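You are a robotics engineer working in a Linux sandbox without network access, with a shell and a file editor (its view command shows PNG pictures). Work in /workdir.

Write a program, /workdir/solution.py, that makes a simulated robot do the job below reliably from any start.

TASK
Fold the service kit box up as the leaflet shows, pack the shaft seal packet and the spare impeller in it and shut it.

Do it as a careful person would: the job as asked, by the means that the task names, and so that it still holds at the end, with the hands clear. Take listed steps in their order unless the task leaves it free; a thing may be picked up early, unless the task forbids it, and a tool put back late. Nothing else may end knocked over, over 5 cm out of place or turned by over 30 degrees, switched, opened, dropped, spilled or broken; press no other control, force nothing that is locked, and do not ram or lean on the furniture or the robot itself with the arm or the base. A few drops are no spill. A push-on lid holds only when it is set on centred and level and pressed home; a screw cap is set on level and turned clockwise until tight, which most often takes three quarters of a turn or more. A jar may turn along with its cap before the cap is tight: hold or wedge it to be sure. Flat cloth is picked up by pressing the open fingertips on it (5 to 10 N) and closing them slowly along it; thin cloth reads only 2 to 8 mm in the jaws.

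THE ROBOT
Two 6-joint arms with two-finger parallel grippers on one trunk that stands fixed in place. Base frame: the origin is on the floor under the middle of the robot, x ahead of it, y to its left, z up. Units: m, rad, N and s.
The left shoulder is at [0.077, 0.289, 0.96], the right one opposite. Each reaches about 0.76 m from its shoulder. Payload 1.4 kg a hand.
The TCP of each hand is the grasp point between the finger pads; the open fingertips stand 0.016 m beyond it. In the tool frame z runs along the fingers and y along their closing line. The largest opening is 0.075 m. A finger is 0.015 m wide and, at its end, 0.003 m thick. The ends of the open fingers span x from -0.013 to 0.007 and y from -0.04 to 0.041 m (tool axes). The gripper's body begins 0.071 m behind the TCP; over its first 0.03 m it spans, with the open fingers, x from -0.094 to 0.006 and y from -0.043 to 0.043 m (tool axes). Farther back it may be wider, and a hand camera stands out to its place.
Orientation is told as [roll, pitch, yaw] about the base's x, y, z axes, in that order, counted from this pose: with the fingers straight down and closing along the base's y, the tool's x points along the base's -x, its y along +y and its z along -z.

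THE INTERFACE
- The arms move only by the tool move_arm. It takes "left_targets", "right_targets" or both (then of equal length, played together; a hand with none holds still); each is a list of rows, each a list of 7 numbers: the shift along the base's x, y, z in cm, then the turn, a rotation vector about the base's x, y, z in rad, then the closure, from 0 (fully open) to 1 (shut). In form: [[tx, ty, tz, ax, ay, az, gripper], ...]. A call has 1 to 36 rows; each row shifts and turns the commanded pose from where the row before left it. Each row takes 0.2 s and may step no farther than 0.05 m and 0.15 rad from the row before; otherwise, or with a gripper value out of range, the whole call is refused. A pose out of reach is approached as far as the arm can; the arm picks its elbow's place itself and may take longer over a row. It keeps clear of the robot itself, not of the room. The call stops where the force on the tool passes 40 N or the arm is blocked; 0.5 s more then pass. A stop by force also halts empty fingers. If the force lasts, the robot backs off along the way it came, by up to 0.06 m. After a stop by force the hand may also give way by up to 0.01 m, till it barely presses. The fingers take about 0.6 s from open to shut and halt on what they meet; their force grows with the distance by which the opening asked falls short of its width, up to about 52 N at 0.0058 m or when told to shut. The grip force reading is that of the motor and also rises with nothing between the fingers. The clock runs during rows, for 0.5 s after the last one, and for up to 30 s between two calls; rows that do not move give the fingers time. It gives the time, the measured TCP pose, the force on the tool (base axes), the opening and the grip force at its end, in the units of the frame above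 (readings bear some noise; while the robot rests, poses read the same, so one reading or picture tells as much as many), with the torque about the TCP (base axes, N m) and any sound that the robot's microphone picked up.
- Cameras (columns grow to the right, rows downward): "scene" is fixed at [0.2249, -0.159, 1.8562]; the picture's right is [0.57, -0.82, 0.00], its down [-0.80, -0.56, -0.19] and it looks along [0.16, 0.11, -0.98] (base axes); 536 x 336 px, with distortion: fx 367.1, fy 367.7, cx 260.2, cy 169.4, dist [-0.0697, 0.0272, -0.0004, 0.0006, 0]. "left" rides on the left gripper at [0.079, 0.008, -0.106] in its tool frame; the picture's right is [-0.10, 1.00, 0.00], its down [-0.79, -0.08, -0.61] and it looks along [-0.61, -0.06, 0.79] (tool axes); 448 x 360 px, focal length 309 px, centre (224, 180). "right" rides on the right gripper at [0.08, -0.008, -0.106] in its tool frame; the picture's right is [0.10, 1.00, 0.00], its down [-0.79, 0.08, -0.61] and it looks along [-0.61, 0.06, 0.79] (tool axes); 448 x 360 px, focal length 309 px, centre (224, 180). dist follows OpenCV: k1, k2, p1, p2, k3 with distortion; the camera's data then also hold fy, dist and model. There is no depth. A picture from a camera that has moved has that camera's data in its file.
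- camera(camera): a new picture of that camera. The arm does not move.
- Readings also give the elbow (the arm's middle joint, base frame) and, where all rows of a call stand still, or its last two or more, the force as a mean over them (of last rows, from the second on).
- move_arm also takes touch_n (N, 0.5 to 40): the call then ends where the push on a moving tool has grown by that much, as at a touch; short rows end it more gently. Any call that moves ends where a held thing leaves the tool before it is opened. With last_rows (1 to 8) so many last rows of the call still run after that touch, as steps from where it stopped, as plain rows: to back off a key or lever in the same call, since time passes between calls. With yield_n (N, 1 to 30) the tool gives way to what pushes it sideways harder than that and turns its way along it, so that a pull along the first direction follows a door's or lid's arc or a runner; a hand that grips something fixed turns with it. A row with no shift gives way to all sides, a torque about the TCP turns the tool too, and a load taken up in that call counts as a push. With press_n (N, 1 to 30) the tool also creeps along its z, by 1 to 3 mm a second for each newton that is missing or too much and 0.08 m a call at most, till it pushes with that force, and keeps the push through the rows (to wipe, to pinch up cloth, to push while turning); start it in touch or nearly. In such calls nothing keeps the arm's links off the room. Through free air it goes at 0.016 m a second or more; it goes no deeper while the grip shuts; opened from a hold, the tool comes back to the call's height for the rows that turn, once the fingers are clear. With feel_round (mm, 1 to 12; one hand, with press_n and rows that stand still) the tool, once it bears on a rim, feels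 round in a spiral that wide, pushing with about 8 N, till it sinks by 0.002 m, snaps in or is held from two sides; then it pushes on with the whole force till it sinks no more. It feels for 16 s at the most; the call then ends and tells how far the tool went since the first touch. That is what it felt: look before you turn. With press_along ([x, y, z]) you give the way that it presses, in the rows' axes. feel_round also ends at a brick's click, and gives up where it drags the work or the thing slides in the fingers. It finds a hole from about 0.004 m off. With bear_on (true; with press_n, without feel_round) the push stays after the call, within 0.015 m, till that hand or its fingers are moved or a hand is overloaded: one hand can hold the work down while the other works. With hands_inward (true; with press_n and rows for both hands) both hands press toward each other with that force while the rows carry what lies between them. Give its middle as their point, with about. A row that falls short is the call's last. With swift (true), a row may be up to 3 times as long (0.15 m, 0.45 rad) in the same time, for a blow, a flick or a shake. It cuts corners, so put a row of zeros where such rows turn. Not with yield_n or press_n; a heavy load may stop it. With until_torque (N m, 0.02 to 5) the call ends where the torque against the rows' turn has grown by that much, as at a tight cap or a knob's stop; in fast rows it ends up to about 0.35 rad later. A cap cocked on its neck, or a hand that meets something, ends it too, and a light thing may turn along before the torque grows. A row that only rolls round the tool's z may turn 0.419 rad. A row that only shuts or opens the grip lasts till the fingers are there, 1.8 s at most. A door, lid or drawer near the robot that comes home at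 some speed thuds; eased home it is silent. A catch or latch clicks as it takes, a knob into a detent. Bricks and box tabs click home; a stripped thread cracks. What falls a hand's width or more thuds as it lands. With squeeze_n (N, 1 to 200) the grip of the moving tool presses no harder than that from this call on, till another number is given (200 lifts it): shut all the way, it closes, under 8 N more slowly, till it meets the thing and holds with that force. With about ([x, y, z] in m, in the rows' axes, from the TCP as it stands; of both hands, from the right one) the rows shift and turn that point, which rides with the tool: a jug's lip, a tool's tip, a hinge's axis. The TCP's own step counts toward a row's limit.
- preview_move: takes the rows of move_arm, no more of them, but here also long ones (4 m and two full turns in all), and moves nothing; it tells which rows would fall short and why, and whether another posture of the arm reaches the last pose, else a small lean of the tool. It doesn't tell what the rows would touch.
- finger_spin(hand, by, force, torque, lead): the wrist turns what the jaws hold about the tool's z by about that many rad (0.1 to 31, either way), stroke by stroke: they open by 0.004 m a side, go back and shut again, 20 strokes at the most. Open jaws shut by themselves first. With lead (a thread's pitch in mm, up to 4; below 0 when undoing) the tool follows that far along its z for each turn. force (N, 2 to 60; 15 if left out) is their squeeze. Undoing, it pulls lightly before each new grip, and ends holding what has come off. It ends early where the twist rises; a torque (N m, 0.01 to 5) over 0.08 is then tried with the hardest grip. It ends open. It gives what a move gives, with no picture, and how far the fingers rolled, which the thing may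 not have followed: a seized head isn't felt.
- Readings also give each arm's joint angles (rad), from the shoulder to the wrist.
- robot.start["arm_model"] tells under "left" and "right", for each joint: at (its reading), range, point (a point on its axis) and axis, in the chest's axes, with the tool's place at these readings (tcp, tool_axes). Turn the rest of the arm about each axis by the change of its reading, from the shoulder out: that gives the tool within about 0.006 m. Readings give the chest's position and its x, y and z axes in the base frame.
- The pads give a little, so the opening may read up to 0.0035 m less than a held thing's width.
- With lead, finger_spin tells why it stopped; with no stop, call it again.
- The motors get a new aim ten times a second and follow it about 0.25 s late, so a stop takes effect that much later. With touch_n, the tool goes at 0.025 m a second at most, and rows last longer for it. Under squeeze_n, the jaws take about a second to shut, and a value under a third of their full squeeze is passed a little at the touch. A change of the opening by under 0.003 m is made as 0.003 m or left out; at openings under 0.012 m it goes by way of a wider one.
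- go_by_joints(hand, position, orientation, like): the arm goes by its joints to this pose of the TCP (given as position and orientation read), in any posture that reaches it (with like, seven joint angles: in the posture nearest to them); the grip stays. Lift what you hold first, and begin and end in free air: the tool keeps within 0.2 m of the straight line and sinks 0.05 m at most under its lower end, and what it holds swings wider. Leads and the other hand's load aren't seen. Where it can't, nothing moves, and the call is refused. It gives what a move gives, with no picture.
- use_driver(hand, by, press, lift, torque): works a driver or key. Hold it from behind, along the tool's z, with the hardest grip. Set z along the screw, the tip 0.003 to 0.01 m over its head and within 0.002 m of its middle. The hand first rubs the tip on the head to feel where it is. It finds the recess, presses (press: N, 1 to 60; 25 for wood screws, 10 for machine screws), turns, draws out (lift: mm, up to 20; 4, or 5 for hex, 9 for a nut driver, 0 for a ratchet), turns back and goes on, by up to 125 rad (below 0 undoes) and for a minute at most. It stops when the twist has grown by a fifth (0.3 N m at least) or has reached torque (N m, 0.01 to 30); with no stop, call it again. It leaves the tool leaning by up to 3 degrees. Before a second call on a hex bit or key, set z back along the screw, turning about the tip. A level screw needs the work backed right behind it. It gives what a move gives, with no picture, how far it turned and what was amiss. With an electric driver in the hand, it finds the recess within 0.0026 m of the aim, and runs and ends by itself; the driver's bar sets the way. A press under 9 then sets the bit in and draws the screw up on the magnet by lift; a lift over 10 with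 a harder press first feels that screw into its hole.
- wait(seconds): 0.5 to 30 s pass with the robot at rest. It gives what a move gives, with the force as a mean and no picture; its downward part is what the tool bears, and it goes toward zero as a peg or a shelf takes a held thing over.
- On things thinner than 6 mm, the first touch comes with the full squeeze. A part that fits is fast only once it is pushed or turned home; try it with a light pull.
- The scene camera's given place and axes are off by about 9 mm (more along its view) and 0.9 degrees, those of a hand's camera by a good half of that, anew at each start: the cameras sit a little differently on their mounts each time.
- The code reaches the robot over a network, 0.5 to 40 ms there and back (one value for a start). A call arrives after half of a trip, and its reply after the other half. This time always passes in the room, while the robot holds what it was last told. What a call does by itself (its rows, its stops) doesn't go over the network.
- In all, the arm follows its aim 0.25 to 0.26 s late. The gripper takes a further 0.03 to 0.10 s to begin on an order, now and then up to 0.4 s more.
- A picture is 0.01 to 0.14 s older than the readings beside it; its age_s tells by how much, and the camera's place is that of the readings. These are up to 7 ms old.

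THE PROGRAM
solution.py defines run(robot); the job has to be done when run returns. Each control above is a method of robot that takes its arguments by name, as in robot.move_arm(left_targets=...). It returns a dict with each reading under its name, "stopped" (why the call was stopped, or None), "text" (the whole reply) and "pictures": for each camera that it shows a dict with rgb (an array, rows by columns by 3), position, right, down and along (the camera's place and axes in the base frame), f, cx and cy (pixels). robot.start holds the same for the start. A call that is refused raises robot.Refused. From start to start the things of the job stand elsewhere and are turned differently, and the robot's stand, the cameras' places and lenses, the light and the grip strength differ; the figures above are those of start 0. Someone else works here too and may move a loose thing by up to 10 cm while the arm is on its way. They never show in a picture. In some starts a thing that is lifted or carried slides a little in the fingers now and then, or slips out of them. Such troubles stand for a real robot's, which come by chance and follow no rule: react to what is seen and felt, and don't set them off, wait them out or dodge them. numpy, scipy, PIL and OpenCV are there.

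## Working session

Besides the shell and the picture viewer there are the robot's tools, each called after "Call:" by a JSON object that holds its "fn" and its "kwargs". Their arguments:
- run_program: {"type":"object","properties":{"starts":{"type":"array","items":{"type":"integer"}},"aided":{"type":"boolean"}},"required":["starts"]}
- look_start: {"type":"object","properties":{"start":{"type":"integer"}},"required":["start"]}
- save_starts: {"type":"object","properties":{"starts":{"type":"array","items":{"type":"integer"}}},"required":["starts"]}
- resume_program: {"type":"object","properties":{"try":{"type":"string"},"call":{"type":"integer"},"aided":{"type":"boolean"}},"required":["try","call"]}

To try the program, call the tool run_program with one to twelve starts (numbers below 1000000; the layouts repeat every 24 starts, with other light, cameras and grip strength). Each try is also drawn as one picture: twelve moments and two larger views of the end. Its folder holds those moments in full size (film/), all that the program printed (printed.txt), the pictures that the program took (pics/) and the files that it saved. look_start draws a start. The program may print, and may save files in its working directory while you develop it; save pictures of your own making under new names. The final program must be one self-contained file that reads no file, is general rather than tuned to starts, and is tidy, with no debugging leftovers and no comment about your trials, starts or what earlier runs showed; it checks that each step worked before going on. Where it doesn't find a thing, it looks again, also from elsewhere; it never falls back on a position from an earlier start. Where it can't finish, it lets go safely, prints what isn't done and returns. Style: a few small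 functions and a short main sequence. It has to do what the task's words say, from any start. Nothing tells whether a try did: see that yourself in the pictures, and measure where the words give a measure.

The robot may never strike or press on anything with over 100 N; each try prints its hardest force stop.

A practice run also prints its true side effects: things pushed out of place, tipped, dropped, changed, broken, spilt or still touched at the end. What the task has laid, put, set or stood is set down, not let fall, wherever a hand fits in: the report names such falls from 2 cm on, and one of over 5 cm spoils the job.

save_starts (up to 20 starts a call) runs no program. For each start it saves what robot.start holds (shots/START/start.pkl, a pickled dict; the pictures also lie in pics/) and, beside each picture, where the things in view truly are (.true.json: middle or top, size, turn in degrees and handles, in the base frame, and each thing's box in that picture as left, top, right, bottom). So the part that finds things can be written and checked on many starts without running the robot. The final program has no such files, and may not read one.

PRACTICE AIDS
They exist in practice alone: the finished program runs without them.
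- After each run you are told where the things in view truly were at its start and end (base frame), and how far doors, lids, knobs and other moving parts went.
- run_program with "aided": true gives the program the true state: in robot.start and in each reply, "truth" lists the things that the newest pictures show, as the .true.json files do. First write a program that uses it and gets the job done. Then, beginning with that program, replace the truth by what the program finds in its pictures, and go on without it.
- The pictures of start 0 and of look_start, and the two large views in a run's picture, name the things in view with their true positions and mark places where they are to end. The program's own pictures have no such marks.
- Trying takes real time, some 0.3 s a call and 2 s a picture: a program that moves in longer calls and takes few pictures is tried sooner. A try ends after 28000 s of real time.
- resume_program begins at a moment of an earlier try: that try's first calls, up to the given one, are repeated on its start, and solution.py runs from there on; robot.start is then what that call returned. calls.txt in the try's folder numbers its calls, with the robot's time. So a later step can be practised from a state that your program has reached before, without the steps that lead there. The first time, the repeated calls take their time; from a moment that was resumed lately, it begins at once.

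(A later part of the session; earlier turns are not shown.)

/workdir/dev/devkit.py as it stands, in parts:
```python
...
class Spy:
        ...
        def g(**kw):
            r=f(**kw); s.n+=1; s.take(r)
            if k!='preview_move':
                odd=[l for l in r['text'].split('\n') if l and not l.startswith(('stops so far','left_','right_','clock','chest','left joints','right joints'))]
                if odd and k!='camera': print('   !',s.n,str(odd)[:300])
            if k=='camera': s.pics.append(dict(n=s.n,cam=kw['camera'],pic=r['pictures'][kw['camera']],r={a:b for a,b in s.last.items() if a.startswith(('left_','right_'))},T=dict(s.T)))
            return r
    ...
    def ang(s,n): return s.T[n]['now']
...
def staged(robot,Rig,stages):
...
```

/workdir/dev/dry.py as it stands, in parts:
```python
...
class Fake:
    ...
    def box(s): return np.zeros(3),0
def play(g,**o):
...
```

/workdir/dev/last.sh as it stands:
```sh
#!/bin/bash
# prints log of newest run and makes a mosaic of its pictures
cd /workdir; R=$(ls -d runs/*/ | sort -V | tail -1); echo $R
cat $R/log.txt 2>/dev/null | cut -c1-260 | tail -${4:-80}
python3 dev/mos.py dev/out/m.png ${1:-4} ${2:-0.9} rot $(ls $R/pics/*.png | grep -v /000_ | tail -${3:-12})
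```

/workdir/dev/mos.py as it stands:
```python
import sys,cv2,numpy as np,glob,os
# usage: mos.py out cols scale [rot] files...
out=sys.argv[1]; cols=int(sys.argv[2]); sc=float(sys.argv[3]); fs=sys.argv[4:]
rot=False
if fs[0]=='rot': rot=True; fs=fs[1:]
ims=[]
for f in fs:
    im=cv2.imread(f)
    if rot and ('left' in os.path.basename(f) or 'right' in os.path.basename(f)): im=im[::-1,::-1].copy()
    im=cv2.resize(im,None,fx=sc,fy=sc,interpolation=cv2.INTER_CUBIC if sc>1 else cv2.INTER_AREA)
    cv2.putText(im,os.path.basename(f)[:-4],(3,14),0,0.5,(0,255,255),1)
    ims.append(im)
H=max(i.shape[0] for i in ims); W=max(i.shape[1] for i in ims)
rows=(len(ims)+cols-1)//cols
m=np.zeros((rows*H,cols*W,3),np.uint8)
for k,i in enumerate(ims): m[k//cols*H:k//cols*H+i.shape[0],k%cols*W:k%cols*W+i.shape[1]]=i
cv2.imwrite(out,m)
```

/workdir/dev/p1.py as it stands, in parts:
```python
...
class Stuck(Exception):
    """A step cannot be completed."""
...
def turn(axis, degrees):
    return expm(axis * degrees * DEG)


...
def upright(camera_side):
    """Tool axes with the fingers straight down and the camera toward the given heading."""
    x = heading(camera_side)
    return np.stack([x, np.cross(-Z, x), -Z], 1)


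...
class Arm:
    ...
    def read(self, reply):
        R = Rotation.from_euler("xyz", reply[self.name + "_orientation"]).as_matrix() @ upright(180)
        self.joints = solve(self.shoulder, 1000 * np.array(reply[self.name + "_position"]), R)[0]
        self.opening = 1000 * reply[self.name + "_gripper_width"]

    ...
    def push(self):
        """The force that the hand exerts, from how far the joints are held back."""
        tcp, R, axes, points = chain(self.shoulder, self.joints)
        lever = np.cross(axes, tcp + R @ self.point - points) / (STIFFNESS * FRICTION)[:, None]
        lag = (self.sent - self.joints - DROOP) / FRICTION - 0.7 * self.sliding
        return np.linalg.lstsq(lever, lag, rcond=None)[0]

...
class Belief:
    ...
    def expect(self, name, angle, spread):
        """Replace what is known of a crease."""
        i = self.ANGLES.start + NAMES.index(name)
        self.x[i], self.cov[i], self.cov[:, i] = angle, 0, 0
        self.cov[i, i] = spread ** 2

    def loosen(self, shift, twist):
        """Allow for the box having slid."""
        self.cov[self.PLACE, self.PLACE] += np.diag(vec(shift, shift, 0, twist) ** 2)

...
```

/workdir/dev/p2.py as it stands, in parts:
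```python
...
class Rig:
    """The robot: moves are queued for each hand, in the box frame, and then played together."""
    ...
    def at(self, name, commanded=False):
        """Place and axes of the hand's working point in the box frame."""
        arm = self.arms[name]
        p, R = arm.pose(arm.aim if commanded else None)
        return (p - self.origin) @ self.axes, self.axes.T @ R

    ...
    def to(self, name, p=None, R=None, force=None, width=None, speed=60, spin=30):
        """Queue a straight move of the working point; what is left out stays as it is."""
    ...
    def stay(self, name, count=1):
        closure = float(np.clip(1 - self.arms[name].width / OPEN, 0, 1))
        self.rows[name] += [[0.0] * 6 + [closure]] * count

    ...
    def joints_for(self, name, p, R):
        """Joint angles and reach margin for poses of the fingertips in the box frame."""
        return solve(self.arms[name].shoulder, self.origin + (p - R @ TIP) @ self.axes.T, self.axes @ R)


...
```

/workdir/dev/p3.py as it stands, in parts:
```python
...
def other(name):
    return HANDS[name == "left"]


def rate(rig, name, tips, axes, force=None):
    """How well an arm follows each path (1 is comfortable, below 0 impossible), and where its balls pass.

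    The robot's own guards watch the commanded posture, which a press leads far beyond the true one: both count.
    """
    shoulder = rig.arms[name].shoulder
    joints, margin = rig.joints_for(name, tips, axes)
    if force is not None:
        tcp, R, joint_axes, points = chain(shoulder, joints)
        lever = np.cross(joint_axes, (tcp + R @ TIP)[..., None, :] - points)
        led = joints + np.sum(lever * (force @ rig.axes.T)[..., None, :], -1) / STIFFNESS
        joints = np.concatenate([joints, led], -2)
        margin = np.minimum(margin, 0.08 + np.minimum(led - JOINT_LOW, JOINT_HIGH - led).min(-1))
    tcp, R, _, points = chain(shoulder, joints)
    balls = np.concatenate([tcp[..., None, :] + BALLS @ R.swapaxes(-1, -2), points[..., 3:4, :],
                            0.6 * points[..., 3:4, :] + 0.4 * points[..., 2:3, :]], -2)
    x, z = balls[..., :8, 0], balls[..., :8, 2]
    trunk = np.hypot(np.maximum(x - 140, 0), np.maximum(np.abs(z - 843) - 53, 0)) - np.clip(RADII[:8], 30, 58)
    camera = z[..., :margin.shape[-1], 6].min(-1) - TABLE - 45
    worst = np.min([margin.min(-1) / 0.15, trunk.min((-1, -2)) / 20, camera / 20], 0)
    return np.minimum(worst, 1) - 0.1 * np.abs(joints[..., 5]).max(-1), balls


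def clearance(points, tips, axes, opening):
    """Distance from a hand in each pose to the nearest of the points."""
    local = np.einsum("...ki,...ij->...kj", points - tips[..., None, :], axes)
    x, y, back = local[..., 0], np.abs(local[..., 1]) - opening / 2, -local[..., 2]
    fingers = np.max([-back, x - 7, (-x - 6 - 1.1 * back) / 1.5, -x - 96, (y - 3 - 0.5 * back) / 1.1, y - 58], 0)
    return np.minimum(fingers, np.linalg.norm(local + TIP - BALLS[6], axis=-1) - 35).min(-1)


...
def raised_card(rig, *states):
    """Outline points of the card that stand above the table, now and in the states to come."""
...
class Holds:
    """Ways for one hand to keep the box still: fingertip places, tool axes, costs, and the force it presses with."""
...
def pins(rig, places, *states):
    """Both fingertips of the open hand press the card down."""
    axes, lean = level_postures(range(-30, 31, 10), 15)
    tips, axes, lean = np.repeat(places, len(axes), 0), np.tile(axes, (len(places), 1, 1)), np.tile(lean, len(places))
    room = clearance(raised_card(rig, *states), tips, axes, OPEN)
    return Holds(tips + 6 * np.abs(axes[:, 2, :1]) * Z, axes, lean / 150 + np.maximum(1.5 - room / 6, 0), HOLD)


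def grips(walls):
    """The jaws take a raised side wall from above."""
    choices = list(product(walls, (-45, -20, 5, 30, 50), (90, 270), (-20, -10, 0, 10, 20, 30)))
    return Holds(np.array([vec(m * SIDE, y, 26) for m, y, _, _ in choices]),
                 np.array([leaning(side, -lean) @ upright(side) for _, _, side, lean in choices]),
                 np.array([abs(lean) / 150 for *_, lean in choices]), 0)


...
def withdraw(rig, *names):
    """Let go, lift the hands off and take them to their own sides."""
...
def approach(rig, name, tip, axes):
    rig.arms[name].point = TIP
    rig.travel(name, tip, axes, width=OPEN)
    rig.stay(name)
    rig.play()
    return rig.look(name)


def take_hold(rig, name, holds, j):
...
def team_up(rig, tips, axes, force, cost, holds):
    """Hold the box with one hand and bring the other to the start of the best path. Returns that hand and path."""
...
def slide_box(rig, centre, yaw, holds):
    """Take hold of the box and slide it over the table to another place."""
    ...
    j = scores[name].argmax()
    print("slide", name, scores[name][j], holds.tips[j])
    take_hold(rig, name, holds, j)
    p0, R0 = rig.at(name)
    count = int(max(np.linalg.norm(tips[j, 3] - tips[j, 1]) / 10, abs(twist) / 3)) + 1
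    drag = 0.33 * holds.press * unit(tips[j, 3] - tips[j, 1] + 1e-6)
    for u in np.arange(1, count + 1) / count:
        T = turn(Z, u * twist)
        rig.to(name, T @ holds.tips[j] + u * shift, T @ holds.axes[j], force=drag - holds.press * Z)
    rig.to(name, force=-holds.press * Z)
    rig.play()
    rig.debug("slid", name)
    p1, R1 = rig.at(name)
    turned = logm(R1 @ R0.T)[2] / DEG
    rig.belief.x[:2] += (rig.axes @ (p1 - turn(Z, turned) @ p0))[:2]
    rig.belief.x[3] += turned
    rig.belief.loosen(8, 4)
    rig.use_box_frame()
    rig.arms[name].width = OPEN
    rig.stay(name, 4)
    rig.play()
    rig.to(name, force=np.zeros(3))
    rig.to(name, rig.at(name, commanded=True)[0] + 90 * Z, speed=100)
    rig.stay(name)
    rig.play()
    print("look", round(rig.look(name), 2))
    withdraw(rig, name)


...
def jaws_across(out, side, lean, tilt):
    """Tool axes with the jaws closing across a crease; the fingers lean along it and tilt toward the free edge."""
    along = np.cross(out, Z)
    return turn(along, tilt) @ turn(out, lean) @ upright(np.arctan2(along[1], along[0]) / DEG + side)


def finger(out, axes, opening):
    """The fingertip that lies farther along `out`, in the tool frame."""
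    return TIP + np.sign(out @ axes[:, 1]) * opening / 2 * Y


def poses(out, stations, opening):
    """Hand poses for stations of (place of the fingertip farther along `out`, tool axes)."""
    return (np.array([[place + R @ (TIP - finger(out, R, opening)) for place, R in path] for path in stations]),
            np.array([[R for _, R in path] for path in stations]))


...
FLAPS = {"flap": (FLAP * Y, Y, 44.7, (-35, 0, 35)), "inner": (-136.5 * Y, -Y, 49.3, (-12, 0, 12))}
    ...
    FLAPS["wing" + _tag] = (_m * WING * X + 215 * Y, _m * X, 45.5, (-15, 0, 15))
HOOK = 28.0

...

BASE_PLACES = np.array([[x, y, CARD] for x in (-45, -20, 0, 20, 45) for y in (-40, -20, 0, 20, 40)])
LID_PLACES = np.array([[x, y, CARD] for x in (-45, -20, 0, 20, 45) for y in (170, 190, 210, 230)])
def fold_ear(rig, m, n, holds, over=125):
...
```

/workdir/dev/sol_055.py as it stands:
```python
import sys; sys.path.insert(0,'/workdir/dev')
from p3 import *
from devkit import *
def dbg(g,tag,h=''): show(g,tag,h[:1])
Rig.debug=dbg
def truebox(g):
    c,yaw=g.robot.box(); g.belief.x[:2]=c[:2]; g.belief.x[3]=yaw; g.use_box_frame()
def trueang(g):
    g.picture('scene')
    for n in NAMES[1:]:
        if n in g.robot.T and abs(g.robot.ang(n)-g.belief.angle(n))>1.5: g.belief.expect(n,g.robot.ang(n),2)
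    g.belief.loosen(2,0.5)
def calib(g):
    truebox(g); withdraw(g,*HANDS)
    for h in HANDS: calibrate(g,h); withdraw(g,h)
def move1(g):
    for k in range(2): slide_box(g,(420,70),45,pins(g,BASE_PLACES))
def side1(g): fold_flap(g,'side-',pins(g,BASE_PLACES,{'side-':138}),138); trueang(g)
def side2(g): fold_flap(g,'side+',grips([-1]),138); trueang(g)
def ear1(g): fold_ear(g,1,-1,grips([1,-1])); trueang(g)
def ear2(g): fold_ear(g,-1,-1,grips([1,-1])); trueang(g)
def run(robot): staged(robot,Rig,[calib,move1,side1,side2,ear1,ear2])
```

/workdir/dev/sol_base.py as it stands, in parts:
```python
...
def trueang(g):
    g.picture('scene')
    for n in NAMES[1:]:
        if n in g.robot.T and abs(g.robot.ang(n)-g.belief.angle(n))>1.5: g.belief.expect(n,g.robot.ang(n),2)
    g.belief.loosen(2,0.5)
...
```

```bash
cd /workdir; python3 - <<'E'
s=open('dev/p3.py').read()
i=s.index("HOOK = 28.0"); j=s.index("BASE_PLACES =")
s=s[:i]+'''EDGE_PUSH = 7.0


def hook_place(out, length, angle, tilt):
    """The fingertip behind a flap that stands at this angle, 13 mm inside its edge."""
    c, s = np.cos(angle * DEG), np.sin(angle * DEG)
    radius, behind = length - 13, CARD / 2 + 13 / np.tan(min(angle - tilt, 90) * DEG)
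    return (radius * c + behind * s) * out + max(4, CARD / 2 + radius * s - behind * c) * Z


def lift_edge(rig, name, edge, out, length, axes):
    """Press a finger's pad against a flat flap's edge and carry the edge up by friction. Tells whether it came."""
    holder = other(name)
    held = rig.arms[holder].force @ rig.axes
    rig.to(name, edge + 9 * out + 16 * Z, axes, speed=100)
    rig.stay(name)
    rig.to(name, edge + 9 * out, speed=25)
    rig.to(name, force=-4 * Z)
    rig.to(name, edge, force=-3.5 * Z - (EDGE_PUSH + 0.5) * out, speed=15)
    rig.to(holder, force=held + 3 * out)
    rig.stay(name, 2)
    rig.play()
    rig.debug("at edge", name)
    crease = rig.at(name)[0] * [1, 1, 0] + edge[2] * Z - length * out
    for angle in np.arange(0, 46, 5):
        T = turn(np.cross(out, Z), angle)
        rig.to(name, crease + length * T @ out, force=T @ (min(angle / 10, 1.5) * Z - EDGE_PUSH * out), speed=25)
    rig.stay(name, 20)
    rig.play()
    rig.debug("lifted", name)
    came = np.linalg.norm(rig.at(name)[0] - rig.at(name, commanded=True)[0]) < 22
    rig.to(name, force=np.zeros(3))
    rig.to(holder, force=held)
    rig.to(name, crease + (length + 12) * out + 38 * Z)
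    return came


def settle(rig, name, direction):
    """Make up for what the hand is held back along a direction."""
    goal = rig.at(name, commanded=True)[0]
    for _ in range(2):
        rig.stay(name, 2)
        rig.play()
        short = np.clip((goal - rig.at(name)[0]) @ direction, -12, 12)
        rig.to(name, rig.at(name, commanded=True)[0] + 1.2 * short * direction)


def fold_flap(rig, panel, holds, over):
    """Lift a flap's edge, hook the finger behind it, carry it past upright and hold it till the crease has set."""
    crease, out, length, slides = FLAPS[panel]
    along, angles = np.abs(np.cross(out, Z)), np.linspace(18, over, 13)
    choices = list(product(slides, (0, 180), range(-24, 25, 6)))

    def path(slide, side, lean, angles):
        start = crease + slide * along + 6 * abs(np.sin(lean * DEG)) * Z
        axes = jaws_across(out, side, lean, -7)
        return [(start + length * out + up * Z, axes) for up in (80, 0)] + [
            (start + hook_place(out, length, a, -7), axes) for a in angles]

    cost = np.array([(lean / 35) ** 2 + abs(slide) / 300 for slide, _, lean in choices])
    forces = np.array([0 * Z, -3 * Z - EDGE_PUSH * out, -3 * out, -3 * out, -3 * Z - 2 * out])
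    name, i = team_up(rig, *poses(out, [path(*c, vec(50, 90, over)) for c in choices], OPEN), forces, cost, holds)
    print(panel, choices[i])
    _, (edge, axes), *stations = path(*choices[i], angles)
    rig.arms[name].point = finger(out, axes, OPEN)
    if not any(lift_edge(rig, name, edge, out, length, jaws_across(out, *choices[i][1:], tilt))
               for tilt in (-7, -4, -10, -6, -3, -12)):
        raise Stuck("the " + panel + " could not be lifted")
    rig.to(name, edge + 12 * out + 4 * Z, axes)
    rig.play(); rig.debug("released", name)
    for k, (angle, (place, _)) in enumerate(zip(angles, stations)):
        T = turn(np.cross(out, Z), angle)
        rig.to(name, place, force=T @ (angle / 50 * Z - np.interp(angle, (18, 30, 60, 90), (0, 3, 2, 0)) * out), speed=30)
        if k in (3, 7): rig.play(); rig.debug(f"swept {angle:.0f} {place}", name)
    settle(rig, name, T @ Z)
    rig.stay(name, 40)
    rig.play()
    rig.debug(f"over {place}", name)
    for place, _ in stations[:3:-1]:
        rig.to(name, place, force=np.zeros(3))
    withdraw(rig, name, other(name))
    rig.belief.loosen(3, 1)
    rig.belief.expect(panel, 0.58 * over, 6)


'''+s[j:]
s=s.replace("""        margin = np.minimum(margin, 0.08 + np.minimum(led - JOINT_LOW, JOINT_HIGH - led).min(-1))
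""","""        margin = np.minimum(margin, 0.08 + np.minimum(led - JOINT_LOW, JOINT_HIGH - led).min(-1))
        margin = np.minimum(margin, 5 * (0.225 - np.abs(led - joints[..., :led.shape[-2], :]).max(-1)))
""")
open('dev/p3.py','w').write(s)
E
cp dev/sol_055.py solution.py; sed -i "s/def side2(g): fold_flap(g,'side+',grips(\[-1\]),138)/def side2(g): fold_flap(g,'side+',pins(g,BASE_PLACES,{'side+':138}),138)/; s/staged(robot,Rig,\[calib,move1,side1,side2,ear1,ear2\])/staged(robot,Rig,[calib,move1,side1,side2])/" solution.py; rm -f dev/ck/05[67]_*; python3 dev/dry.py 055_start21_move1 side1 side2
```

```text
right [  0.4   0.6  -1.4 140. ] z [ 1.2  3.1 -9.4] x [-0.4  9.5  3.1] hold [ 20. -20.   6.] [-2.5 -4.3 -8.7] [-4.3 -7.5  5. ]
look 1
side- (-40, 0, -18)
  GAP 14
  GAP 5
  GAP 0
  GAP -7
  GAP 10
  GAP 10
  GAP 10
== side1 1.7
left [  0.7   0.8 -45.1 140. ] z [-1.2 -2.1 -9.7] x [-0.3  9.8 -2.1] hold [-45.  40.   6.] [ 5.  -0.  -8.7] [-8.7  0.  -5. ]
look 1
side+ (20, 180, -12)
  GAP -1
  GAP -1
  GAP -1
== side2 0.5
```

```bash
cd /workdir; python3 - <<'E'
s=open('dev/p3.py').read()
s=s.replace('''def poses(out, stations, opening):
    """Hand poses for stations of (place of the fingertip farther along `out`, tool axes)."""
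    return (np.array([[place + R @ (TIP - finger(out, R, opening)) for place, R in path] for path in stations]),
            np.array([[R for _, R in path] for path in stations]))
''','''def poses(out, paths):
    """Hand poses for stations of (place of the fingertip farther along `out`, tool axes, opening)."""
    return (np.array([[place + R @ (TIP - finger(out, R, opening)) for place, R, opening in path] for path in paths]),
            np.array([[R for _, R, _ in path] for path in paths]))
''')
s=s.replace("EDGE_PUSH = 7.0\n","EDGE_PUSH = 7.0\nHOOK = 28.0\n")
i=s.index("    choices = list(product(slides, (0, 180), range(-24"); j=s.index("    rig.play(); rig.debug(\"released\"")
s=s[:i]+'''    choices = list(product(slides, (0, 180), range(-24, 25, 6), (-8, -18, -28)))

    def path(slide, side, lean, tilt, angles):
        start = crease + slide * along + 6 * abs(np.sin(lean * DEG)) * Z
        lifting, hooking = (jaws_across(out, side, lean, t) for t in (-7, tilt))
        return [(start + length * out + up * Z, lifting, OPEN) for up in (80, 0)] + [
            (start + hook_place(out, length, a, tilt), hooking, HOOK) for a in angles]

    cost = np.array([(lean / 35) ** 2 + abs(slide) / 300 + tilt / 100 for slide, _, lean, tilt in choices])
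    forces = np.array([0 * Z, -3 * Z - EDGE_PUSH * out, -3 * out, -3 * out, -3 * Z - 2 * out])
    name, i = team_up(rig, *poses(out, [path(*c, vec(50, 90, over)) for c in choices]), forces, cost, holds)
    print(panel, choices[i])
    _, (edge, axes, _), *stations = path(*choices[i], angles)
    rig.arms[name].point = finger(out, axes, OPEN)
    if not any(lift_edge(rig, name, edge, out, length, jaws_across(out, *choices[i][1:3], tilt))
               for tilt in (-7, -4, -10, -6, -3, -12)):
        raise Stuck("the " + panel + " could not be lifted")
    rig.arms[name].point = finger(out, axes, HOOK)
    rig.to(name, edge + 14 * out + 40 * Z, stations[0][1])
    rig.to(name, width=HOOK)
    rig.stay(name, 3)
    rig.to(name, edge + 12 * out + 5 * Z)
'''+s[j:]
s=s.replace("for k, (angle, (place, _)) in enumerate(zip(angles, stations)):","for k, (angle, (place, *_)) in enumerate(zip(angles, stations)):").replace("for place, _ in stations[:3:-1]:","for place, *_ in stations[:3:-1]:")
s=s.replace("BASE_PLACES = np.array([[x, y, CARD] for x in (-45, -20, 0, 20, 45) for y in (-40, -20, 0, 20, 40)])","BASE_PLACES = np.array([[x, y, CARD] for x in range(-60, 61, 20) for y in range(-60, 61, 20)])")
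s=s.replace('''    room = clearance(raised_card(rig, *states), tips, axes, OPEN)
''','''    room = clearance(raised_card(rig, *states), tips, axes, OPEN)
    room[np.abs(tips[:, 0]) + OPEN / 2 * np.abs(axes[:, 0, 1]) > 76] = -20
''')
open('dev/p3.py','w').write(s)
E
python3 dev/dry.py 055_start21_move1 side1 side2
```

```text
right [  1.    0.9  15.6 140. ] z [ 1.2  2.1 -9.7] x [-0.3  9.8  2.1] hold [60. 20.  3.] [  0.   0. -10.] [-9.7  2.6  0. ]
look 1
side- (0, 0, -12, -28)
  GAP 7
  GAP 14
== side1 4.0
left [  0.6   0.8  -4.7 140. ] z [-1.1 -4.1 -9.1] x [-0.5  9.1 -4. ] hold [-60.   20.    5.1] [ 3.4 -0.  -9.4] [-9.4  0.  -3.4]
look 1
side+ (40, 180, -24, -28)
  GAP 6
  GAP 4Traceback (most recent call last):
  File "/workdir/dev/dry.py", line 25, in <module>
    t=time.time(); getattr(S,n)(g); print('==',n,round(time.time()-t,1))
                   ~~~~~~~~~~~~^^^
  File "/workdir/solution.py", line 19, in side2
    def side2(g): fold_flap(g,'side+',pins(g,BASE_PLACES,{'side+':138}),138); trueang(g)
                  ~~~~~~~~~^^^^^^^^^^^^^^^^^^^^^^^^^^^^^^^^^^^^^^^^^^^^^^^^^
  File "/workdir/dev/p3.py", line 322, in fold_flap
    rig.to(name, edge + 14 * out + 40 * Z, stations[0][1])
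    ~~~~~~^^^^^^^^^^^^^^^^^^^^^^^^^^^^^^^^^^^^^^^^^^^^^^^^
  File "/workdir/dev/p2.py", line 42, in to
    self.rows[name].append(arm.row(
                           ~~~~~~~^
        self.origin + self.axes @ (p0 + u * shift), self.axes @ expm(u * rotation) @ R0,
        ^^^^^^^^^^^^^^^^^^^^^^^^^^^^^^^^^^^^^^^^^^^^^^^^^^^^^^^^^^^^^^^^^^^^^^^^^^^^^^^^
        self.axes @ (force0 + u * more), width0 if width is None else width0 + u * (width - width0)))
        ^^^^^^^^^^^^^^^^^^^^^^^^^^^^^^^^^^^^^^^^^^^^^^^^^^^^^^^^^^^^^^^^^^^^^^^^^^^^^^^^^^^^^^^^^^^^
  File "/workdir/dev/p1.py", line 290, in row
    raise Stuck(f"a pose is out of the {self.name} arm's reach")
p1.Stuck: a pose is out of the left arm's reach
```

```bash
cd /workdir; python3 - <<'E'
s=open('solution.py').read()
s=s[:s.index("def ear1")]+'''def move2(g): slide_box(g,(400,0),45,grips([-1]))
def move3(g): slide_box(g,(365,42),45,grips([1,-1]))
def ear1(g): fold_ear(g,1,-1,grips([1,-1])); trueang(g)
def ear2(g): fold_ear(g,-1,-1,grips([1,-1])); trueang(g)
def run(robot): staged(robot,Rig,[calib,move1,side1,move2,side2])
'''
open('solution.py','w').write(s)
s=open('dev/p3.py').read()
s=s.replace("        rig.to(name, T @ holds.tips[j] + u * shift, T @ holds.axes[j], force=drag - holds.press * Z)","        rig.to(name, T @ holds.tips[j] + u * shift + 2 * Z * (holds.press == 0), T @ holds.axes[j], force=drag - holds.press * Z)")
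s=s.replace("""    rig.arms[name].width = OPEN
    rig.stay(name, 4)
    rig.play()
    rig.to(name, force=np.zeros(3))""","""    rig.arms[name].width = max(rig.arms[name].width, 40)
    rig.stay(name, 4)
    rig.play()
    rig.to(name, force=np.zeros(3))""")
open('dev/p3.py','w').write(s)
E
python3 dev/dry.py 055_start21_move1 side1 move2 side2 move3 ear1 ear2
```

```text
right [  1.    0.9  15.6 140. ] z [ 1.2  2.1 -9.7] x [-0.3  9.8  2.1] hold [60. 20.  3.] [  0.   0. -10.] [-9.7  2.6  0. ]
look 1
side- (0, 0, -12, -28)
  GAP 7
  GAP 14
== side1 4.1
slide left 0.9737815443809958 [-86.5   5.   26. ]
look 1
== move2 0.0
left [  1.1   0.8   2.3 140. ] z [-1.2 -1.  -9.9] x [-0.1  9.9 -1. ] hold [-40.  40.   6.] [ 5.  -0.  -8.7] [-8.7  0.  -5. ]
look 1
side+ (20, 180, -6, -28)Traceback (most recent call last):
  File "/workdir/dev/dry.py", line 25, in <module>
    t=time.time(); getattr(S,n)(g); print('==',n,round(time.time()-t,1))
                   ~~~~~~~~~~~~^^^
  File "/workdir/solution.py", line 19, in side2
    def side2(g): fold_flap(g,'side+',pins(g,BASE_PLACES,{'side+':138}),138); trueang(g)
                  ~~~~~~~~~^^^^^^^^^^^^^^^^^^^^^^^^^^^^^^^^^^^^^^^^^^^^^^^^^
  File "/workdir/dev/p3.py", line 322, in fold_flap
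    rig.to(name, edge + 14 * out + 40 * Z, stations[0][1])
    ~~~~~~^^^^^^^^^^^^^^^^^^^^^^^^^^^^^^^^^^^^^^^^^^^^^^^^
  File "/workdir/dev/p2.py", line 42, in to
    self.rows[name].append(arm.row(
                           ~~~~~~~^
        self.origin + self.axes @ (p0 + u * shift), self.axes @ expm(u * rotation) @ R0,
        ^^^^^^^^^^^^^^^^^^^^^^^^^^^^^^^^^^^^^^^^^^^^^^^^^^^^^^^^^^^^^^^^^^^^^^^^^^^^^^^^
        self.axes @ (force0 + u * more), width0 if width is None else width0 + u * (width - width0)))
        ^^^^^^^^^^^^^^^^^^^^^^^^^^^^^^^^^^^^^^^^^^^^^^^^^^^^^^^^^^^^^^^^^^^^^^^^^^^^^^^^^^^^^^^^^^^^
  File "/workdir/dev/p1.py", line 290, in row
    raise Stuck(f"a pose is out of the {self.name} arm's reach")
p1.Stuck: a pose is out of the left arm's reach
```

```bash
cd /workdir; python3 - <<'E'
s=open('dev/p3.py').read()
i=s.index("    def path(slide, side, lean, tilt, angles):"); j=s.index("    withdraw(rig, name, other(name))\n    rig.belief.loosen(3, 1)")
s=s[:i]+'''    def path(slide, side, lean, tilt, angles):
        start = crease + slide * along + 6 * abs(np.sin(lean * DEG)) * Z
        tilts, openings = np.interp(angles, (40, 110), (-7, tilt)), np.interp(angles, (60, 100), (OPEN, HOOK))
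        return [(start + length * out + up * Z, jaws_across(out, side, lean, -7), OPEN) for up in (80, 0)] + [
            (start + hook_place(out, length, a, t), jaws_across(out, side, lean, t), opening)
            for a, t, opening in zip(angles, tilts, openings)]

    cost = np.array([(lean / 35) ** 2 + abs(slide) / 300 + tilt / 100 for slide, _, lean, tilt in choices])
    forces = np.array([0 * Z, -3 * Z - EDGE_PUSH * out, -3 * out, -3 * out, -3 * Z - 2 * out])
    name, i = team_up(rig, *poses(out, [path(*c, vec(60, 100, over)) for c in choices]), forces, cost, holds)
    print(panel, choices[i])
    _, (edge, axes, _), *stations = path(*choices[i], angles)
    rig.arms[name].point = finger(out, axes, OPEN)
    if not any(lift_edge(rig, name, edge, out, length, jaws_across(out, *choices[i][1:3], tilt))
               for tilt in (-7, -4, -10, -6, -3, -12)):
        raise Stuck("the " + panel + " could not be lifted")
    rig.to(name, edge + 12 * out + 5 * Z, axes)
    rig.play(); rig.debug("released", name)
    for k, (angle, (place, axes, opening)) in enumerate(zip(angles, stations)):
        T = turn(np.cross(out, Z), angle)
        rig.arms[name].point = finger(out, axes, opening)
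        force = T @ (angle / 50 * Z - np.interp(angle, (18, 30, 60, 90), (0, 3, 2, 0)) * out)
        rig.to(name, place, axes, force, opening, speed=30)
        if k in (3, 7): rig.play(); rig.debug(f"swept {angle:.0f} {place}", name)
    settle(rig, name, T @ Z)
    rig.stay(name, 40)
    rig.play()
    rig.debug(f"over {place}", name)
    for place, *_ in stations[:4:-1]:
        rig.to(name, place, force=np.zeros(3))
'''+s[j:]
open('dev/p3.py','w').write(s)
E
python3 dev/dry.py 055_start21_move1 side1 move2 side2 move3 ear1 ear2
```

```text
right [  1.    0.9  15.5 140. ] z [ 1.2  2.1 -9.7] x [-0.3  9.8  2.1] hold [60. 20.  3.] [  0.   0. -10.] [-9.7  2.6  0. ]
look 1
side- (0, 0, -12, -28)
  GAP 7
  GAP 15
== side1 4.1
slide left 0.9737815443809958 [-86.5   5.   26. ]
look 1
== move2 0.0
left [  1.1   0.9   4.5 140. ] z [-1.2  0.  -9.9] x [ 0. 10. -0.] hold [-60.   60.    5.1] [ 3.4 -0.  -9.4] [-9.4  0.  -3.4]
look 1
side+ (40, 180, 0, -28)
  GAP 9
== side2 2.4
slide left 0.9878914796668189 [-86.5   5.   26. ]
look 1
== move3 0.0
left [ 0.7  0.9 33.6  0. ] z [-0.7 -1.2 -9.9] x [-8.6 -4.9  1.2] hold [-86.5  50.   26. ] [  0.   0. -10.] [ -0. -10.   0.]
look 1
== ear1 0.1
right [ 0.8  0.8 29.9  0. ] z [ 0.7  1.2 -9.9] x [-8.7  5.  -0. ] hold [86.5 50.  26. ] [-0.  -3.4 -9.4] [ 0.   9.4 -3.4]
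look 1
== ear2 0.1
```

Call:
{"fn": "resume_program", "kwargs": {"try": "055_start21", "call": 41, "aided": true}}

```text
start 21: the program ran to its end; ended at 157 s after 17 calls; force stops 0; side effects: kit box is still touched; picture: runs/058_start21/film.png
truly, at the start (base frame, m): service kit box middle [0.501, 0.055, 0.741], turned 19.0 degrees; shaft seal packet middle [0.767, -0.179, 0.749], turned -83.0 degrees; service kit box inside top [0.5, 0.056, 0.743], turned 19.0 degrees; spare impeller middle [0.632, -0.221, 0.748], turned -42.0 degrees; service kit box lid flap middle [0.407, 0.334, 0.741], turned to 0.0 degrees (shut 90.0, open 0.0); service kit box left front ear middle [0.426, -0.079, 0.741], turned to -0.0 degrees (shut 90.0, open 0.0); service kit box lid middle [0.436, 0.245, 0.741], turned to 0.0 degrees (shut 90.0, open 0.0); service kit box left side middle [0.393, 0.018, 0.741], turned to -0.0 degrees (shut 90.0, open 0.0); service kit box left lid wing middle [0.339, 0.216, 0.741], turned to 0.0 degrees (shut 90.0, open 0.0); service kit box right lid wing middle [0.532, 0.281, 0.741], turned to 0.0 degrees (shut 90.0, open 0.0); service kit box inner wall middle [0.552, -0.1, 0.741], turned to -0.0 degrees (shut 90.0, open 0.0); service kit box wall top middle [0.543, -0.072, 0.741], turned to -0.0 degrees (shut 90.0, open 0.0); service kit box front wall middle [0.534, -0.043, 0.741], turned to -0.0 degrees (shut 90.0, open 0.0); service kit box left back ear middle [0.361, 0.116, 0.741], turned to 0.0 degrees (shut 90.0, open 0.0); service kit box back wall middle [0.468, 0.152, 0.741], turned to -0.0 degrees (shut 90.0, open 0.0); service kit box right back ear middle [0.575, 0.188, 0.741], turned to 0.0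 degrees (shut 90.0, open 0.0)
truly, at the end (base frame, m): service kit box middle [0.435, 0.067, 0.741], turned 33.0 degrees; shaft seal packet middle [0.767, -0.179, 0.749], turned -83.0 degrees; service kit box inside top [0.434, 0.068, 0.743], turned 33.0 degrees; spare impeller middle [0.632, -0.221, 0.748], turned -42.0 degrees; service kit box right side middle [0.53, 0.128, 0.742], turned to 0.1 degrees (shut 90.0, open 0.0); service kit box left side middle [0.34, 0.005, 0.742], turned to 0.0 degrees (shut 90.0, open 0.0); service kit box right back ear middle [0.474, 0.214, 0.742], turned to 0.1 degrees (shut 90.0, open 0.0); service kit box back wall middle [0.379, 0.153, 0.741], turned to 0.1 degrees (shut 90.0, open 0.0); service kit box front wall middle [0.491, -0.02, 0.742], turned to 0.1 degrees (shut 90.0, open 0.0); service kit box left front ear middle [0.396, -0.081, 0.742], turned to -0.0 degrees (shut 90.0, open 0.0); service kit box right front ear middle [0.586, 0.042, 0.742], turned to 0.1 degrees (shut 90.0, open 0.0); service kit box left back ear middle [0.284, 0.091, 0.742], turned to 0.1 degrees (shut 90.0, open 0.0); service kit box wall top middle [0.507, -0.045, 0.742], turned to -0.0 degrees (shut 90.0, open 0.0); service kit box inner wall middle [0.523, -0.07, 0.742], turned to -0.0 degrees (shut 90.0, open 0.0); service kit box right lid wing middle [0.41, 0.294, 0.742], turned to 0.0 degrees (shut 90.0, open 0.0); service kit box lid middle [0.326, 0.236, 0.742], turned to -0.1 degrees (shut 90.0, open 0.0)
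truly, parts that move: service kit box lid flap turns from 90 (shut) to 0 (open) degrees: 0 at the start, 0 to 0 on the way, 0 at the end; service kit box left front ear turns from 90 (shut) to 0 (open) degrees: -0 at the start, -0 to -0 on the way, -0 at the end; service kit box lid turns from 90 (shut) to 0 (open) degrees: 0 at the start, -0.1 to 0 on the way, -0.1 at the end; service kit box left side turns from 90 (shut) to 0 (open) degrees: -0 at the start, -0 to 0.2 on the way, 0 at the end; service kit box left lid wing turns from 90 (shut) to 0 (open) degrees: 0 at the start, 0 to 0.1 on the way, 0.1 at the end; service kit box right lid wing turns from 90 (shut) to 0 (open) degrees: 0 at the start, 0 to 0 on the way, 0 at the end; service kit box inner wall turns from 90 (shut) to 0 (open) degrees: -0 at the start, -0 to -0 on the way, -0 at the end; service kit box wall top turns from 90 (shut) to 0 (open) degrees: -0 at the start, -0 to -0 on the way, -0 at the end
```

```bash
cd /workdir; dev/last.sh 4 0.9 12 120 2>&1 | grep -v '^    \|^  File'
```

```text
runs/058_start21/
resume (np.float64(0.0005999999999999339), '/workdir/dev/ck/055_start21_move1.key')
right [  1.    0.9  15.5 140. ] z [ 1.2  2.1 -9.7] x [-0.3  9.8  2.1] hold [60. 20.  3.] [  0.   0. -10.] [-9.7  2.6  0. ]
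44 hold 0.92 l:59,21,1 P0,1,-15 w74.9 g0 box[432  67 741] 32 t0
look 0.97
side- (0, 0, -12, -28)
47 at edge r:-136,-2,3 P8,1,-5 w75.0 g0
48 lifted r:-78,-7,36 P0,-0,-1 w75.0 g0
49 at edge r:-136,-3,2 P7,1,-5 w75.0 g0
50 lifted r:-78,-8,34 P0,-0,-1 w75.0 g0
51 at edge r:-136,-5,2 P7,1,-4 w75.0 g0
52 lifted r:-78,-13,37 P-0,-0,1 w75.0 g0 box[435  66 741] 33 t0
53 at edge r:-134,0,2 P7,1,-4 w75.0 g0
54 lifted r:-70,-3,46 P-0,-0,-1 w75.0 g0
55 at edge r:-134,-0,2 P7,0,-3 w75.0 g0
56 lifted r:-77,-5,33 P0,-0,0 w75.0 g0
57 at edge r:-135,-4,3 P7,1,-3 w75.0 g0
58 lifted r:-75,-10,42 P-0,-1,1 w75.0 g0
Traceback (most recent call last):
p1.Stuck: the side- could not be lifted

58 failed l:56,20,1 P0,1,-16 w75.0 g0 r:-75,-10,42 P-3,2,-1 w75.0 g0 box[435  67 741] 33 t0 | est[436.7  57.2 741.8  30.6] 
```

```bash
cd /workdir; cp solution.py dev/sol_058.py; cat > solution.py <<'E'
import sys; sys.path.insert(0,'/workdir/dev')
from p3 import *
from devkit import *
def dbg(g,tag,h=''): pass
Rig.debug=dbg
def calib(g): pass
def move1(g): pass
def test(g):
    holds=Holds(np.array([[55,10,3.]]),np.array([upright(165)]),[0],16)
    take_hold(g,'left',holds,0)
    crease,out,length,_=FLAPS['side-']; h='right'
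    approach(g,h,crease+20*out+80*Z,jaws_across(out,0,-18,-10))
    def trial(lean,tilt,N,step,per,width=75,down=4):
        R=jaws_across(out,0,lean,tilt); edge=crease+length*out+6*abs(np.sin(lean*DEG))*Z
        if g.joints_for(h,edge+R@(TIP-finger(out,R,width)),R)[1]<0: return 'skip'
        g.arms[h].point=finger(out,R,width)
        g.to(h,edge+8*out+20*Z,R,width=width,speed=100); g.stay(h,2)
        g.to(h,edge+8*out,speed=25); g.to(h,force=-down*Z)
        g.to(h,edge,force=-down*Z-(N+0.4*down)*out,speed=15); g.to('left',force=-16*Z+N/2*out); g.stay(h,2); g.play(); p1=g.at(h)[0]
        g.to(h,force=-N*out)
        c=p1*[1,1,0]+edge[2]*Z-length*out; best=(0,0); end='top'
        for k,a in enumerate(np.arange(step,45,step)):
            T=turn(np.cross(out,Z),a); g.to(h,c+length*T@out,force=T@(-N*out),speed=50)
            if (k+1)%per: continue
            g.play(); A=g.robot.ang('side-')
            if g.at(h)[0][0]>p1[0]+12: end='slip'; break
            best=(A,g.push(h)[0])
            if A>11: break
        g.to(h,force=0*Z); g.to('left',force=-16*Z); g.to(h,edge+12*out+30*Z); g.play()
        return '%.1f/%.1f %s'%(*best,end)
    for lean in (6,0,-6,-12,-22):
        print('lean',lean,[(t,trial(lean,t,3.3,2,1)) for t in (-1,-4,-8,-14)],g.robot.ang('side-'))
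    print('fast',[(st,per,trial(-5,-3,6,st,per)) for st,per in ((1,6),(3,2),(6,1),(1,20),(3,7),(6,3))],g.robot.ang('side-'))
def run(robot): staged(robot,Rig,[calib,move1,test])
E
python3 dev/dry.py 055_start21_move1 test 2>&1 | tail -3 | cut -c1-200
```

```text
  GAP 14
fast [(1, 6, '0.0/4.9 slip'), (3, 2, '0.0/4.9 slip'), (6, 1, '0.0/4.9 slip'), (1, 20, '0.0/5.7 slip'), (3, 7, '0.0/5.6 slip'), (6, 3, '0.0/4.9 top')] 0
== test 0.8
```

Call:
{"fn": "resume_program", "kwargs": {"try": "055_start21", "call": 41, "aided": true}}

```text
start 21: the program ran to its end; ended at 354 s after 217 calls; force stops 0; side effects: kit box is still touched; picture: runs/059_start21/film.png
truly, at the start (base frame, m): service kit box middle [0.501, 0.055, 0.741], turned 19.0 degrees; shaft seal packet middle [0.767, -0.179, 0.749], turned -83.0 degrees; service kit box inside top [0.5, 0.056, 0.743], turned 19.0 degrees; spare impeller middle [0.632, -0.221, 0.748], turned -42.0 degrees; service kit box lid flap middle [0.407, 0.334, 0.741], turned to 0.0 degrees (shut 90.0, open 0.0); service kit box left front ear middle [0.426, -0.079, 0.741], turned to -0.0 degrees (shut 90.0, open 0.0); service kit box lid middle [0.436, 0.245, 0.741], turned to 0.0 degrees (shut 90.0, open 0.0); service kit box left side middle [0.393, 0.018, 0.741], turned to -0.0 degrees (shut 90.0, open 0.0); service kit box left lid wing middle [0.339, 0.216, 0.741], turned to 0.0 degrees (shut 90.0, open 0.0); service kit box right lid wing middle [0.532, 0.281, 0.741], turned to 0.0 degrees (shut 90.0, open 0.0); service kit box inner wall middle [0.552, -0.1, 0.741], turned to -0.0 degrees (shut 90.0, open 0.0); service kit box wall top middle [0.543, -0.072, 0.741], turned to -0.0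 degrees (shut 90.0, open 0.0); service kit box front wall middle [0.534, -0.043, 0.741], turned to -0.0 degrees (shut 90.0, open 0.0); service kit box left back ear middle [0.361, 0.116, 0.741], turned to 0.0 degrees (shut 90.0, open 0.0); service kit box back wall middle [0.468, 0.152, 0.741], turned to -0.0 degrees (shut 90.0, open 0.0); service kit box right back ear middle [0.575, 0.188, 0.741], turned to 0.0 degrees (shut 90.0, open 0.0)
truly, at the end (base frame, m): service kit box middle [0.44, 0.07, 0.741], turned 33.0 degrees; shaft seal packet middle [0.767, -0.179, 0.749], turned -83.0 degrees; service kit box inside top [0.439, 0.072, 0.743], turned 33.0 degrees; spare impeller middle [0.632, -0.221, 0.748], turned -42.0 degrees; service kit box left side middle [0.345, 0.008, 0.742], turned to 0.8 degrees (shut 90.0, open 0.0); service kit box right side middle [0.534, 0.133, 0.742], turned to 1.3 degrees (shut 90.0, open 0.0); service kit box back wall middle [0.383, 0.157, 0.742], turned to 0.1 degrees (shut 90.0, open 0.0); service kit box left back ear middle [0.289, 0.094, 0.742], turned to 0.2 degrees (shut 90.0, open 0.0); service kit box right back ear middle [0.478, 0.218, 0.742], turned to 0.1 degrees (shut 90.0, open 0.0); service kit box left front ear middle [0.402, -0.077, 0.742], turned to 0.1 degrees (shut 90.0, open 0.0); service kit box front wall middle [0.497, -0.016, 0.742], turned to 0.1 degrees (shut 90.0, open 0.0); service kit box right front ear middle [0.591, 0.047, 0.742], turned to 0.1 degrees (shut 90.0, open 0.0); service kit box wall top middle [0.513, -0.041, 0.742], turned to -0.0 degrees (shut 90.0, open 0.0); service kit box inner wall middle [0.529, -0.065, 0.742], turned to -0.0 degrees (shut 90.0, open 0.0); service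 kit box lid middle [0.329, 0.239, 0.742], turned to -0.1 degrees (shut 90.0, open 0.0); service kit box right lid wing middle [0.413, 0.297, 0.742], turned to 0.2 degrees (shut 90.0, open 0.0)
truly, parts that move: service kit box lid flap turns from 90 (shut) to 0 (open) degrees: 0 at the start, 0 to 0 on the way, 0 at the end; service kit box left front ear turns from 90 (shut) to 0 (open) degrees: -0 at the start, -0.1 to 0.1 on the way, 0.1 at the end; service kit box lid turns from 90 (shut) to 0 (open) degrees: 0 at the start, -0.2 to 0 on the way, -0.1 at the end; service kit box left side turns from 90 (shut) to 0 (open) degrees: -0 at the start, -0 to 14.6 on the way, 0.8 at the end; service kit box left lid wing turns from 90 (shut) to 0 (open) degrees: 0 at the start, 0 to 0.1 on the way, 0.1 at the end; service kit box right lid wing turns from 90 (shut) to 0 (open) degrees: 0 at the start, 0 to 0.2 on the way, 0.2 at the end; service kit box inner wall turns from 90 (shut) to 0 (open) degrees: -0 at the start, -0 to -0 on the way, -0 at the end; service kit box wall top turns from 90 (shut) to 0 (open) degrees: -0 at the start, -0 to -0 on the way, -0 at the end
```

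```bash
cd /workdir; dev/last.sh 4 0.9 12 120 2>&1 | grep -v '^    \|^  File'
```

```text
runs/059_start21/
resume (np.float64(0.0005999999999999339), '/workdir/dev/ck/055_start21_move1.key')
lean 6 [(-1, '5.3/3.1 slip'), (-4, '4.6/2.5 slip'), (-8, '0.7/2.5 slip'), (-14, '2.4/2.3 slip')] 0.8
lean 0 [(-1, '5.0/3.2 slip'), (-4, '5.2/2.8 slip'), (-8, '3.9/2.3 slip'), (-14, '0.9/1.7 slip')] 0.9
lean -6 [(-1, '6.1/2.5 slip'), (-4, '6.2/2.9 slip'), (-8, '0.7/2.7 slip'), (-14, '3.6/2.2 slip')] 1.0
lean -12 [(-1, '4.9/2.5 slip'), (-4, '4.6/2.1 slip'), (-8, '3.6/1.8 slip'), (-14, '3.7/2.2 slip')] 0.8
lean -22 [(-1, '4.0/2.5 slip'), (-4, '4.1/2.1 slip'), (-8, '3.8/2.2 slip'), (-14, '3.1/2.2 slip')] 1.1
fast [(1, 6, '14.6/4.4 top'), (3, 2, '5.3/5.2 slip'), (6, 1, '6.0/4.6 slip'), (1, 20, '0.0/0.0 slip'), (3, 7, '12.4/4.9 top'), (6, 3, '0.0/0.0 slip')] 0.8
258 == test box[440  70 741] 33 t0 s+=1 | est[436.2  57.1 741.9  30.4] 
```

```bash
cd /workdir; python3 - <<'E'
s=open('solution.py').read()
i=s.index("    def trial("); j=s.index("def run(")
s=s[:i]+'''    def trial(lean,tilt,N,step,top=13,width=75,down=4):
        R=jaws_across(out,0,lean,tilt); edge=crease+length*out+6*abs(np.sin(lean*DEG))*Z
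        g.arms[h].point=finger(out,R,width); res=''
        try:
            g.to(h,edge+8*out+20*Z,R,width=width,speed=100); g.stay(h,2)
            g.to(h,edge+8*out,speed=25); g.to(h,force=-down*Z)
            g.to(h,edge,force=-down*Z-6*out,speed=15); g.to('left',force=-18*Z+2*out); g.stay(h,2); g.play(); p1=g.at(h)[0]
            g.to(h,force=-N*out-2*Z); g.to('left',force=-18*Z+(N-4.5)*out)
            c=p1*[1,1,0]+edge[2]*Z-length*out
            for a in np.arange(0,top+.1,step):
                T=turn(np.cross(out,Z),a); g.to(h,c+length*T@out,force=T@(-N*out+(0.3+0.12*a)*Z),speed=50)
            g.play(); res='a%.1f %s P%s'%(g.robot.ang('side-'),g.at(h)[0]-p1,g.push(h))
        except Stuck as e: res='STUCK '+str(e)[20:70]
        g.to(h,force=0*Z); g.to('left',force=-18*Z); g.to(h,edge+12*out+30*Z); g.play()
        print(lean,tilt,N,step,res,'rest %.1f'%g.robot.ang('side-'),g.robot.box()[0][:2].round(1))
    for N in (7.5,9,10.5,12):
        for lean,tilt,step in ((-6,-5,1),(-6,-5,2.6),(-18,-9,1),(-18,-9,2.6)): trial(lean,tilt,N,step)
'''+s[j:]
open('solution.py','w').write(s)
E
python3 dev/dry.py 055_start21_move1 test 2>&1 | tail -3 | cut -c1-200
```

```text
  GAP -38
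-18 -9 12 2.6 a0.0 [ 1.3 -0.  12. ] P[12.1  0.1 -0.3] rest 0.0 [0. 0.]
== test 0.3
```

Call:
{"fn": "resume_program", "kwargs": {"try": "055_start21", "call": 41, "aided": true}}

```text
start 21: the program ran to its end; ended at 218 s after 54 calls; force stops 0; side effects: kit box is still touched; picture: runs/060_start21/film.png
truly, at the start (base frame, m): service kit box middle [0.501, 0.055, 0.741], turned 19.0 degrees; shaft seal packet middle [0.767, -0.179, 0.749], turned -83.0 degrees; service kit box inside top [0.5, 0.056, 0.743], turned 19.0 degrees; spare impeller middle [0.632, -0.221, 0.748], turned -42.0 degrees; service kit box lid flap middle [0.407, 0.334, 0.741], turned to 0.0 degrees (shut 90.0, open 0.0); service kit box left front ear middle [0.426, -0.079, 0.741], turned to -0.0 degrees (shut 90.0, open 0.0); service kit box lid middle [0.436, 0.245, 0.741], turned to 0.0 degrees (shut 90.0, open 0.0); service kit box left side middle [0.393, 0.018, 0.741], turned to -0.0 degrees (shut 90.0, open 0.0); service kit box left lid wing middle [0.339, 0.216, 0.741], turned to 0.0 degrees (shut 90.0, open 0.0); service kit box right lid wing middle [0.532, 0.281, 0.741], turned to 0.0 degrees (shut 90.0, open 0.0); service kit box inner wall middle [0.552, -0.1, 0.741], turned to -0.0 degrees (shut 90.0, open 0.0); service kit box wall top middle [0.543, -0.072, 0.741], turned to -0.0 degrees (shut 90.0, open 0.0); service kit box front wall middle [0.534, -0.043, 0.741], turned to -0.0 degrees (shut 90.0, open 0.0); service kit box left back ear middle [0.361, 0.116, 0.741], turned to 0.0 degrees (shut 90.0, open 0.0); service kit box back wall middle [0.468, 0.152, 0.741], turned to -0.0 degrees (shut 90.0, open 0.0); service kit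 box right back ear middle [0.575, 0.188, 0.741], turned to 0.0 degrees (shut 90.0, open 0.0)
truly, at the end (base frame, m): service kit box middle [0.435, 0.068, 0.741], turned 32.0 degrees; shaft seal packet middle [0.767, -0.179, 0.749], turned -83.0 degrees; service kit box inside top [0.434, 0.069, 0.743], turned 32.0 degrees; spare impeller middle [0.632, -0.221, 0.748], turned -42.0 degrees; service kit box left side middle [0.339, 0.008, 0.742], turned to 1.1 degrees (shut 90.0, open 0.0); service kit box right side middle [0.531, 0.128, 0.742], turned to 0.1 degrees (shut 90.0, open 0.0); service kit box left front ear middle [0.393, -0.079, 0.742], turned to -0.0 degrees (shut 90.0, open 0.0); service kit box left back ear middle [0.284, 0.095, 0.742], turned to 0.1 degrees (shut 90.0, open 0.0); service kit box back wall middle [0.38, 0.155, 0.741], turned to 0.1 degrees (shut 90.0, open 0.0); service kit box right back ear middle [0.476, 0.215, 0.742], turned to 0.1 degrees (shut 90.0, open 0.0); service kit box front wall middle [0.489, -0.02, 0.742], turned to 0.1 degrees (shut 90.0, open 0.0); service kit box right front ear middle [0.585, 0.041, 0.742], turned to 0.1 degrees (shut 90.0, open 0.0); service kit box wall top middle [0.505, -0.045, 0.742], turned to -0.0 degrees (shut 90.0, open 0.0); service kit box inner wall middle [0.521, -0.07, 0.742], turned to -0.0 degrees (shut 90.0, open 0.0); service kit box lid middle [0.328, 0.239, 0.742], turned to -0.1 degrees (shut 90.0, open 0.0); service kit box right lid wing middle [0.413, 0.295, 0.742], turned to 0.0 degrees (shut 90.0, open 0.0)
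truly, parts that move: service kit box lid flap turns from 90 (shut) to 0 (open) degrees: 0 at the start, 0 to 0 on the way, 0 at the end; service kit box left front ear turns from 90 (shut) to 0 (open) degrees: -0 at the start, -0 to -0 on the way, -0 at the end; service kit box lid turns from 90 (shut) to 0 (open) degrees: 0 at the start, -0.1 to 0 on the way, -0.1 at the end; service kit box left side turns from 90 (shut) to 0 (open) degrees: -0 at the start, -0 to 7.7 on the way, 1.1 at the end; service kit box left lid wing turns from 90 (shut) to 0 (open) degrees: 0 at the start, 0 to 0.1 on the way, 0.1 at the end; service kit box right lid wing turns from 90 (shut) to 0 (open) degrees: 0 at the start, 0 to 0 on the way, 0 at the end; service kit box inner wall turns from 90 (shut) to 0 (open) degrees: -0 at the start, -0 to -0 on the way, -0 at the end; service kit box wall top turns from 90 (shut) to 0 (open) degrees: -0 at the start, -0 to -0 on the way, -0 at the end
```

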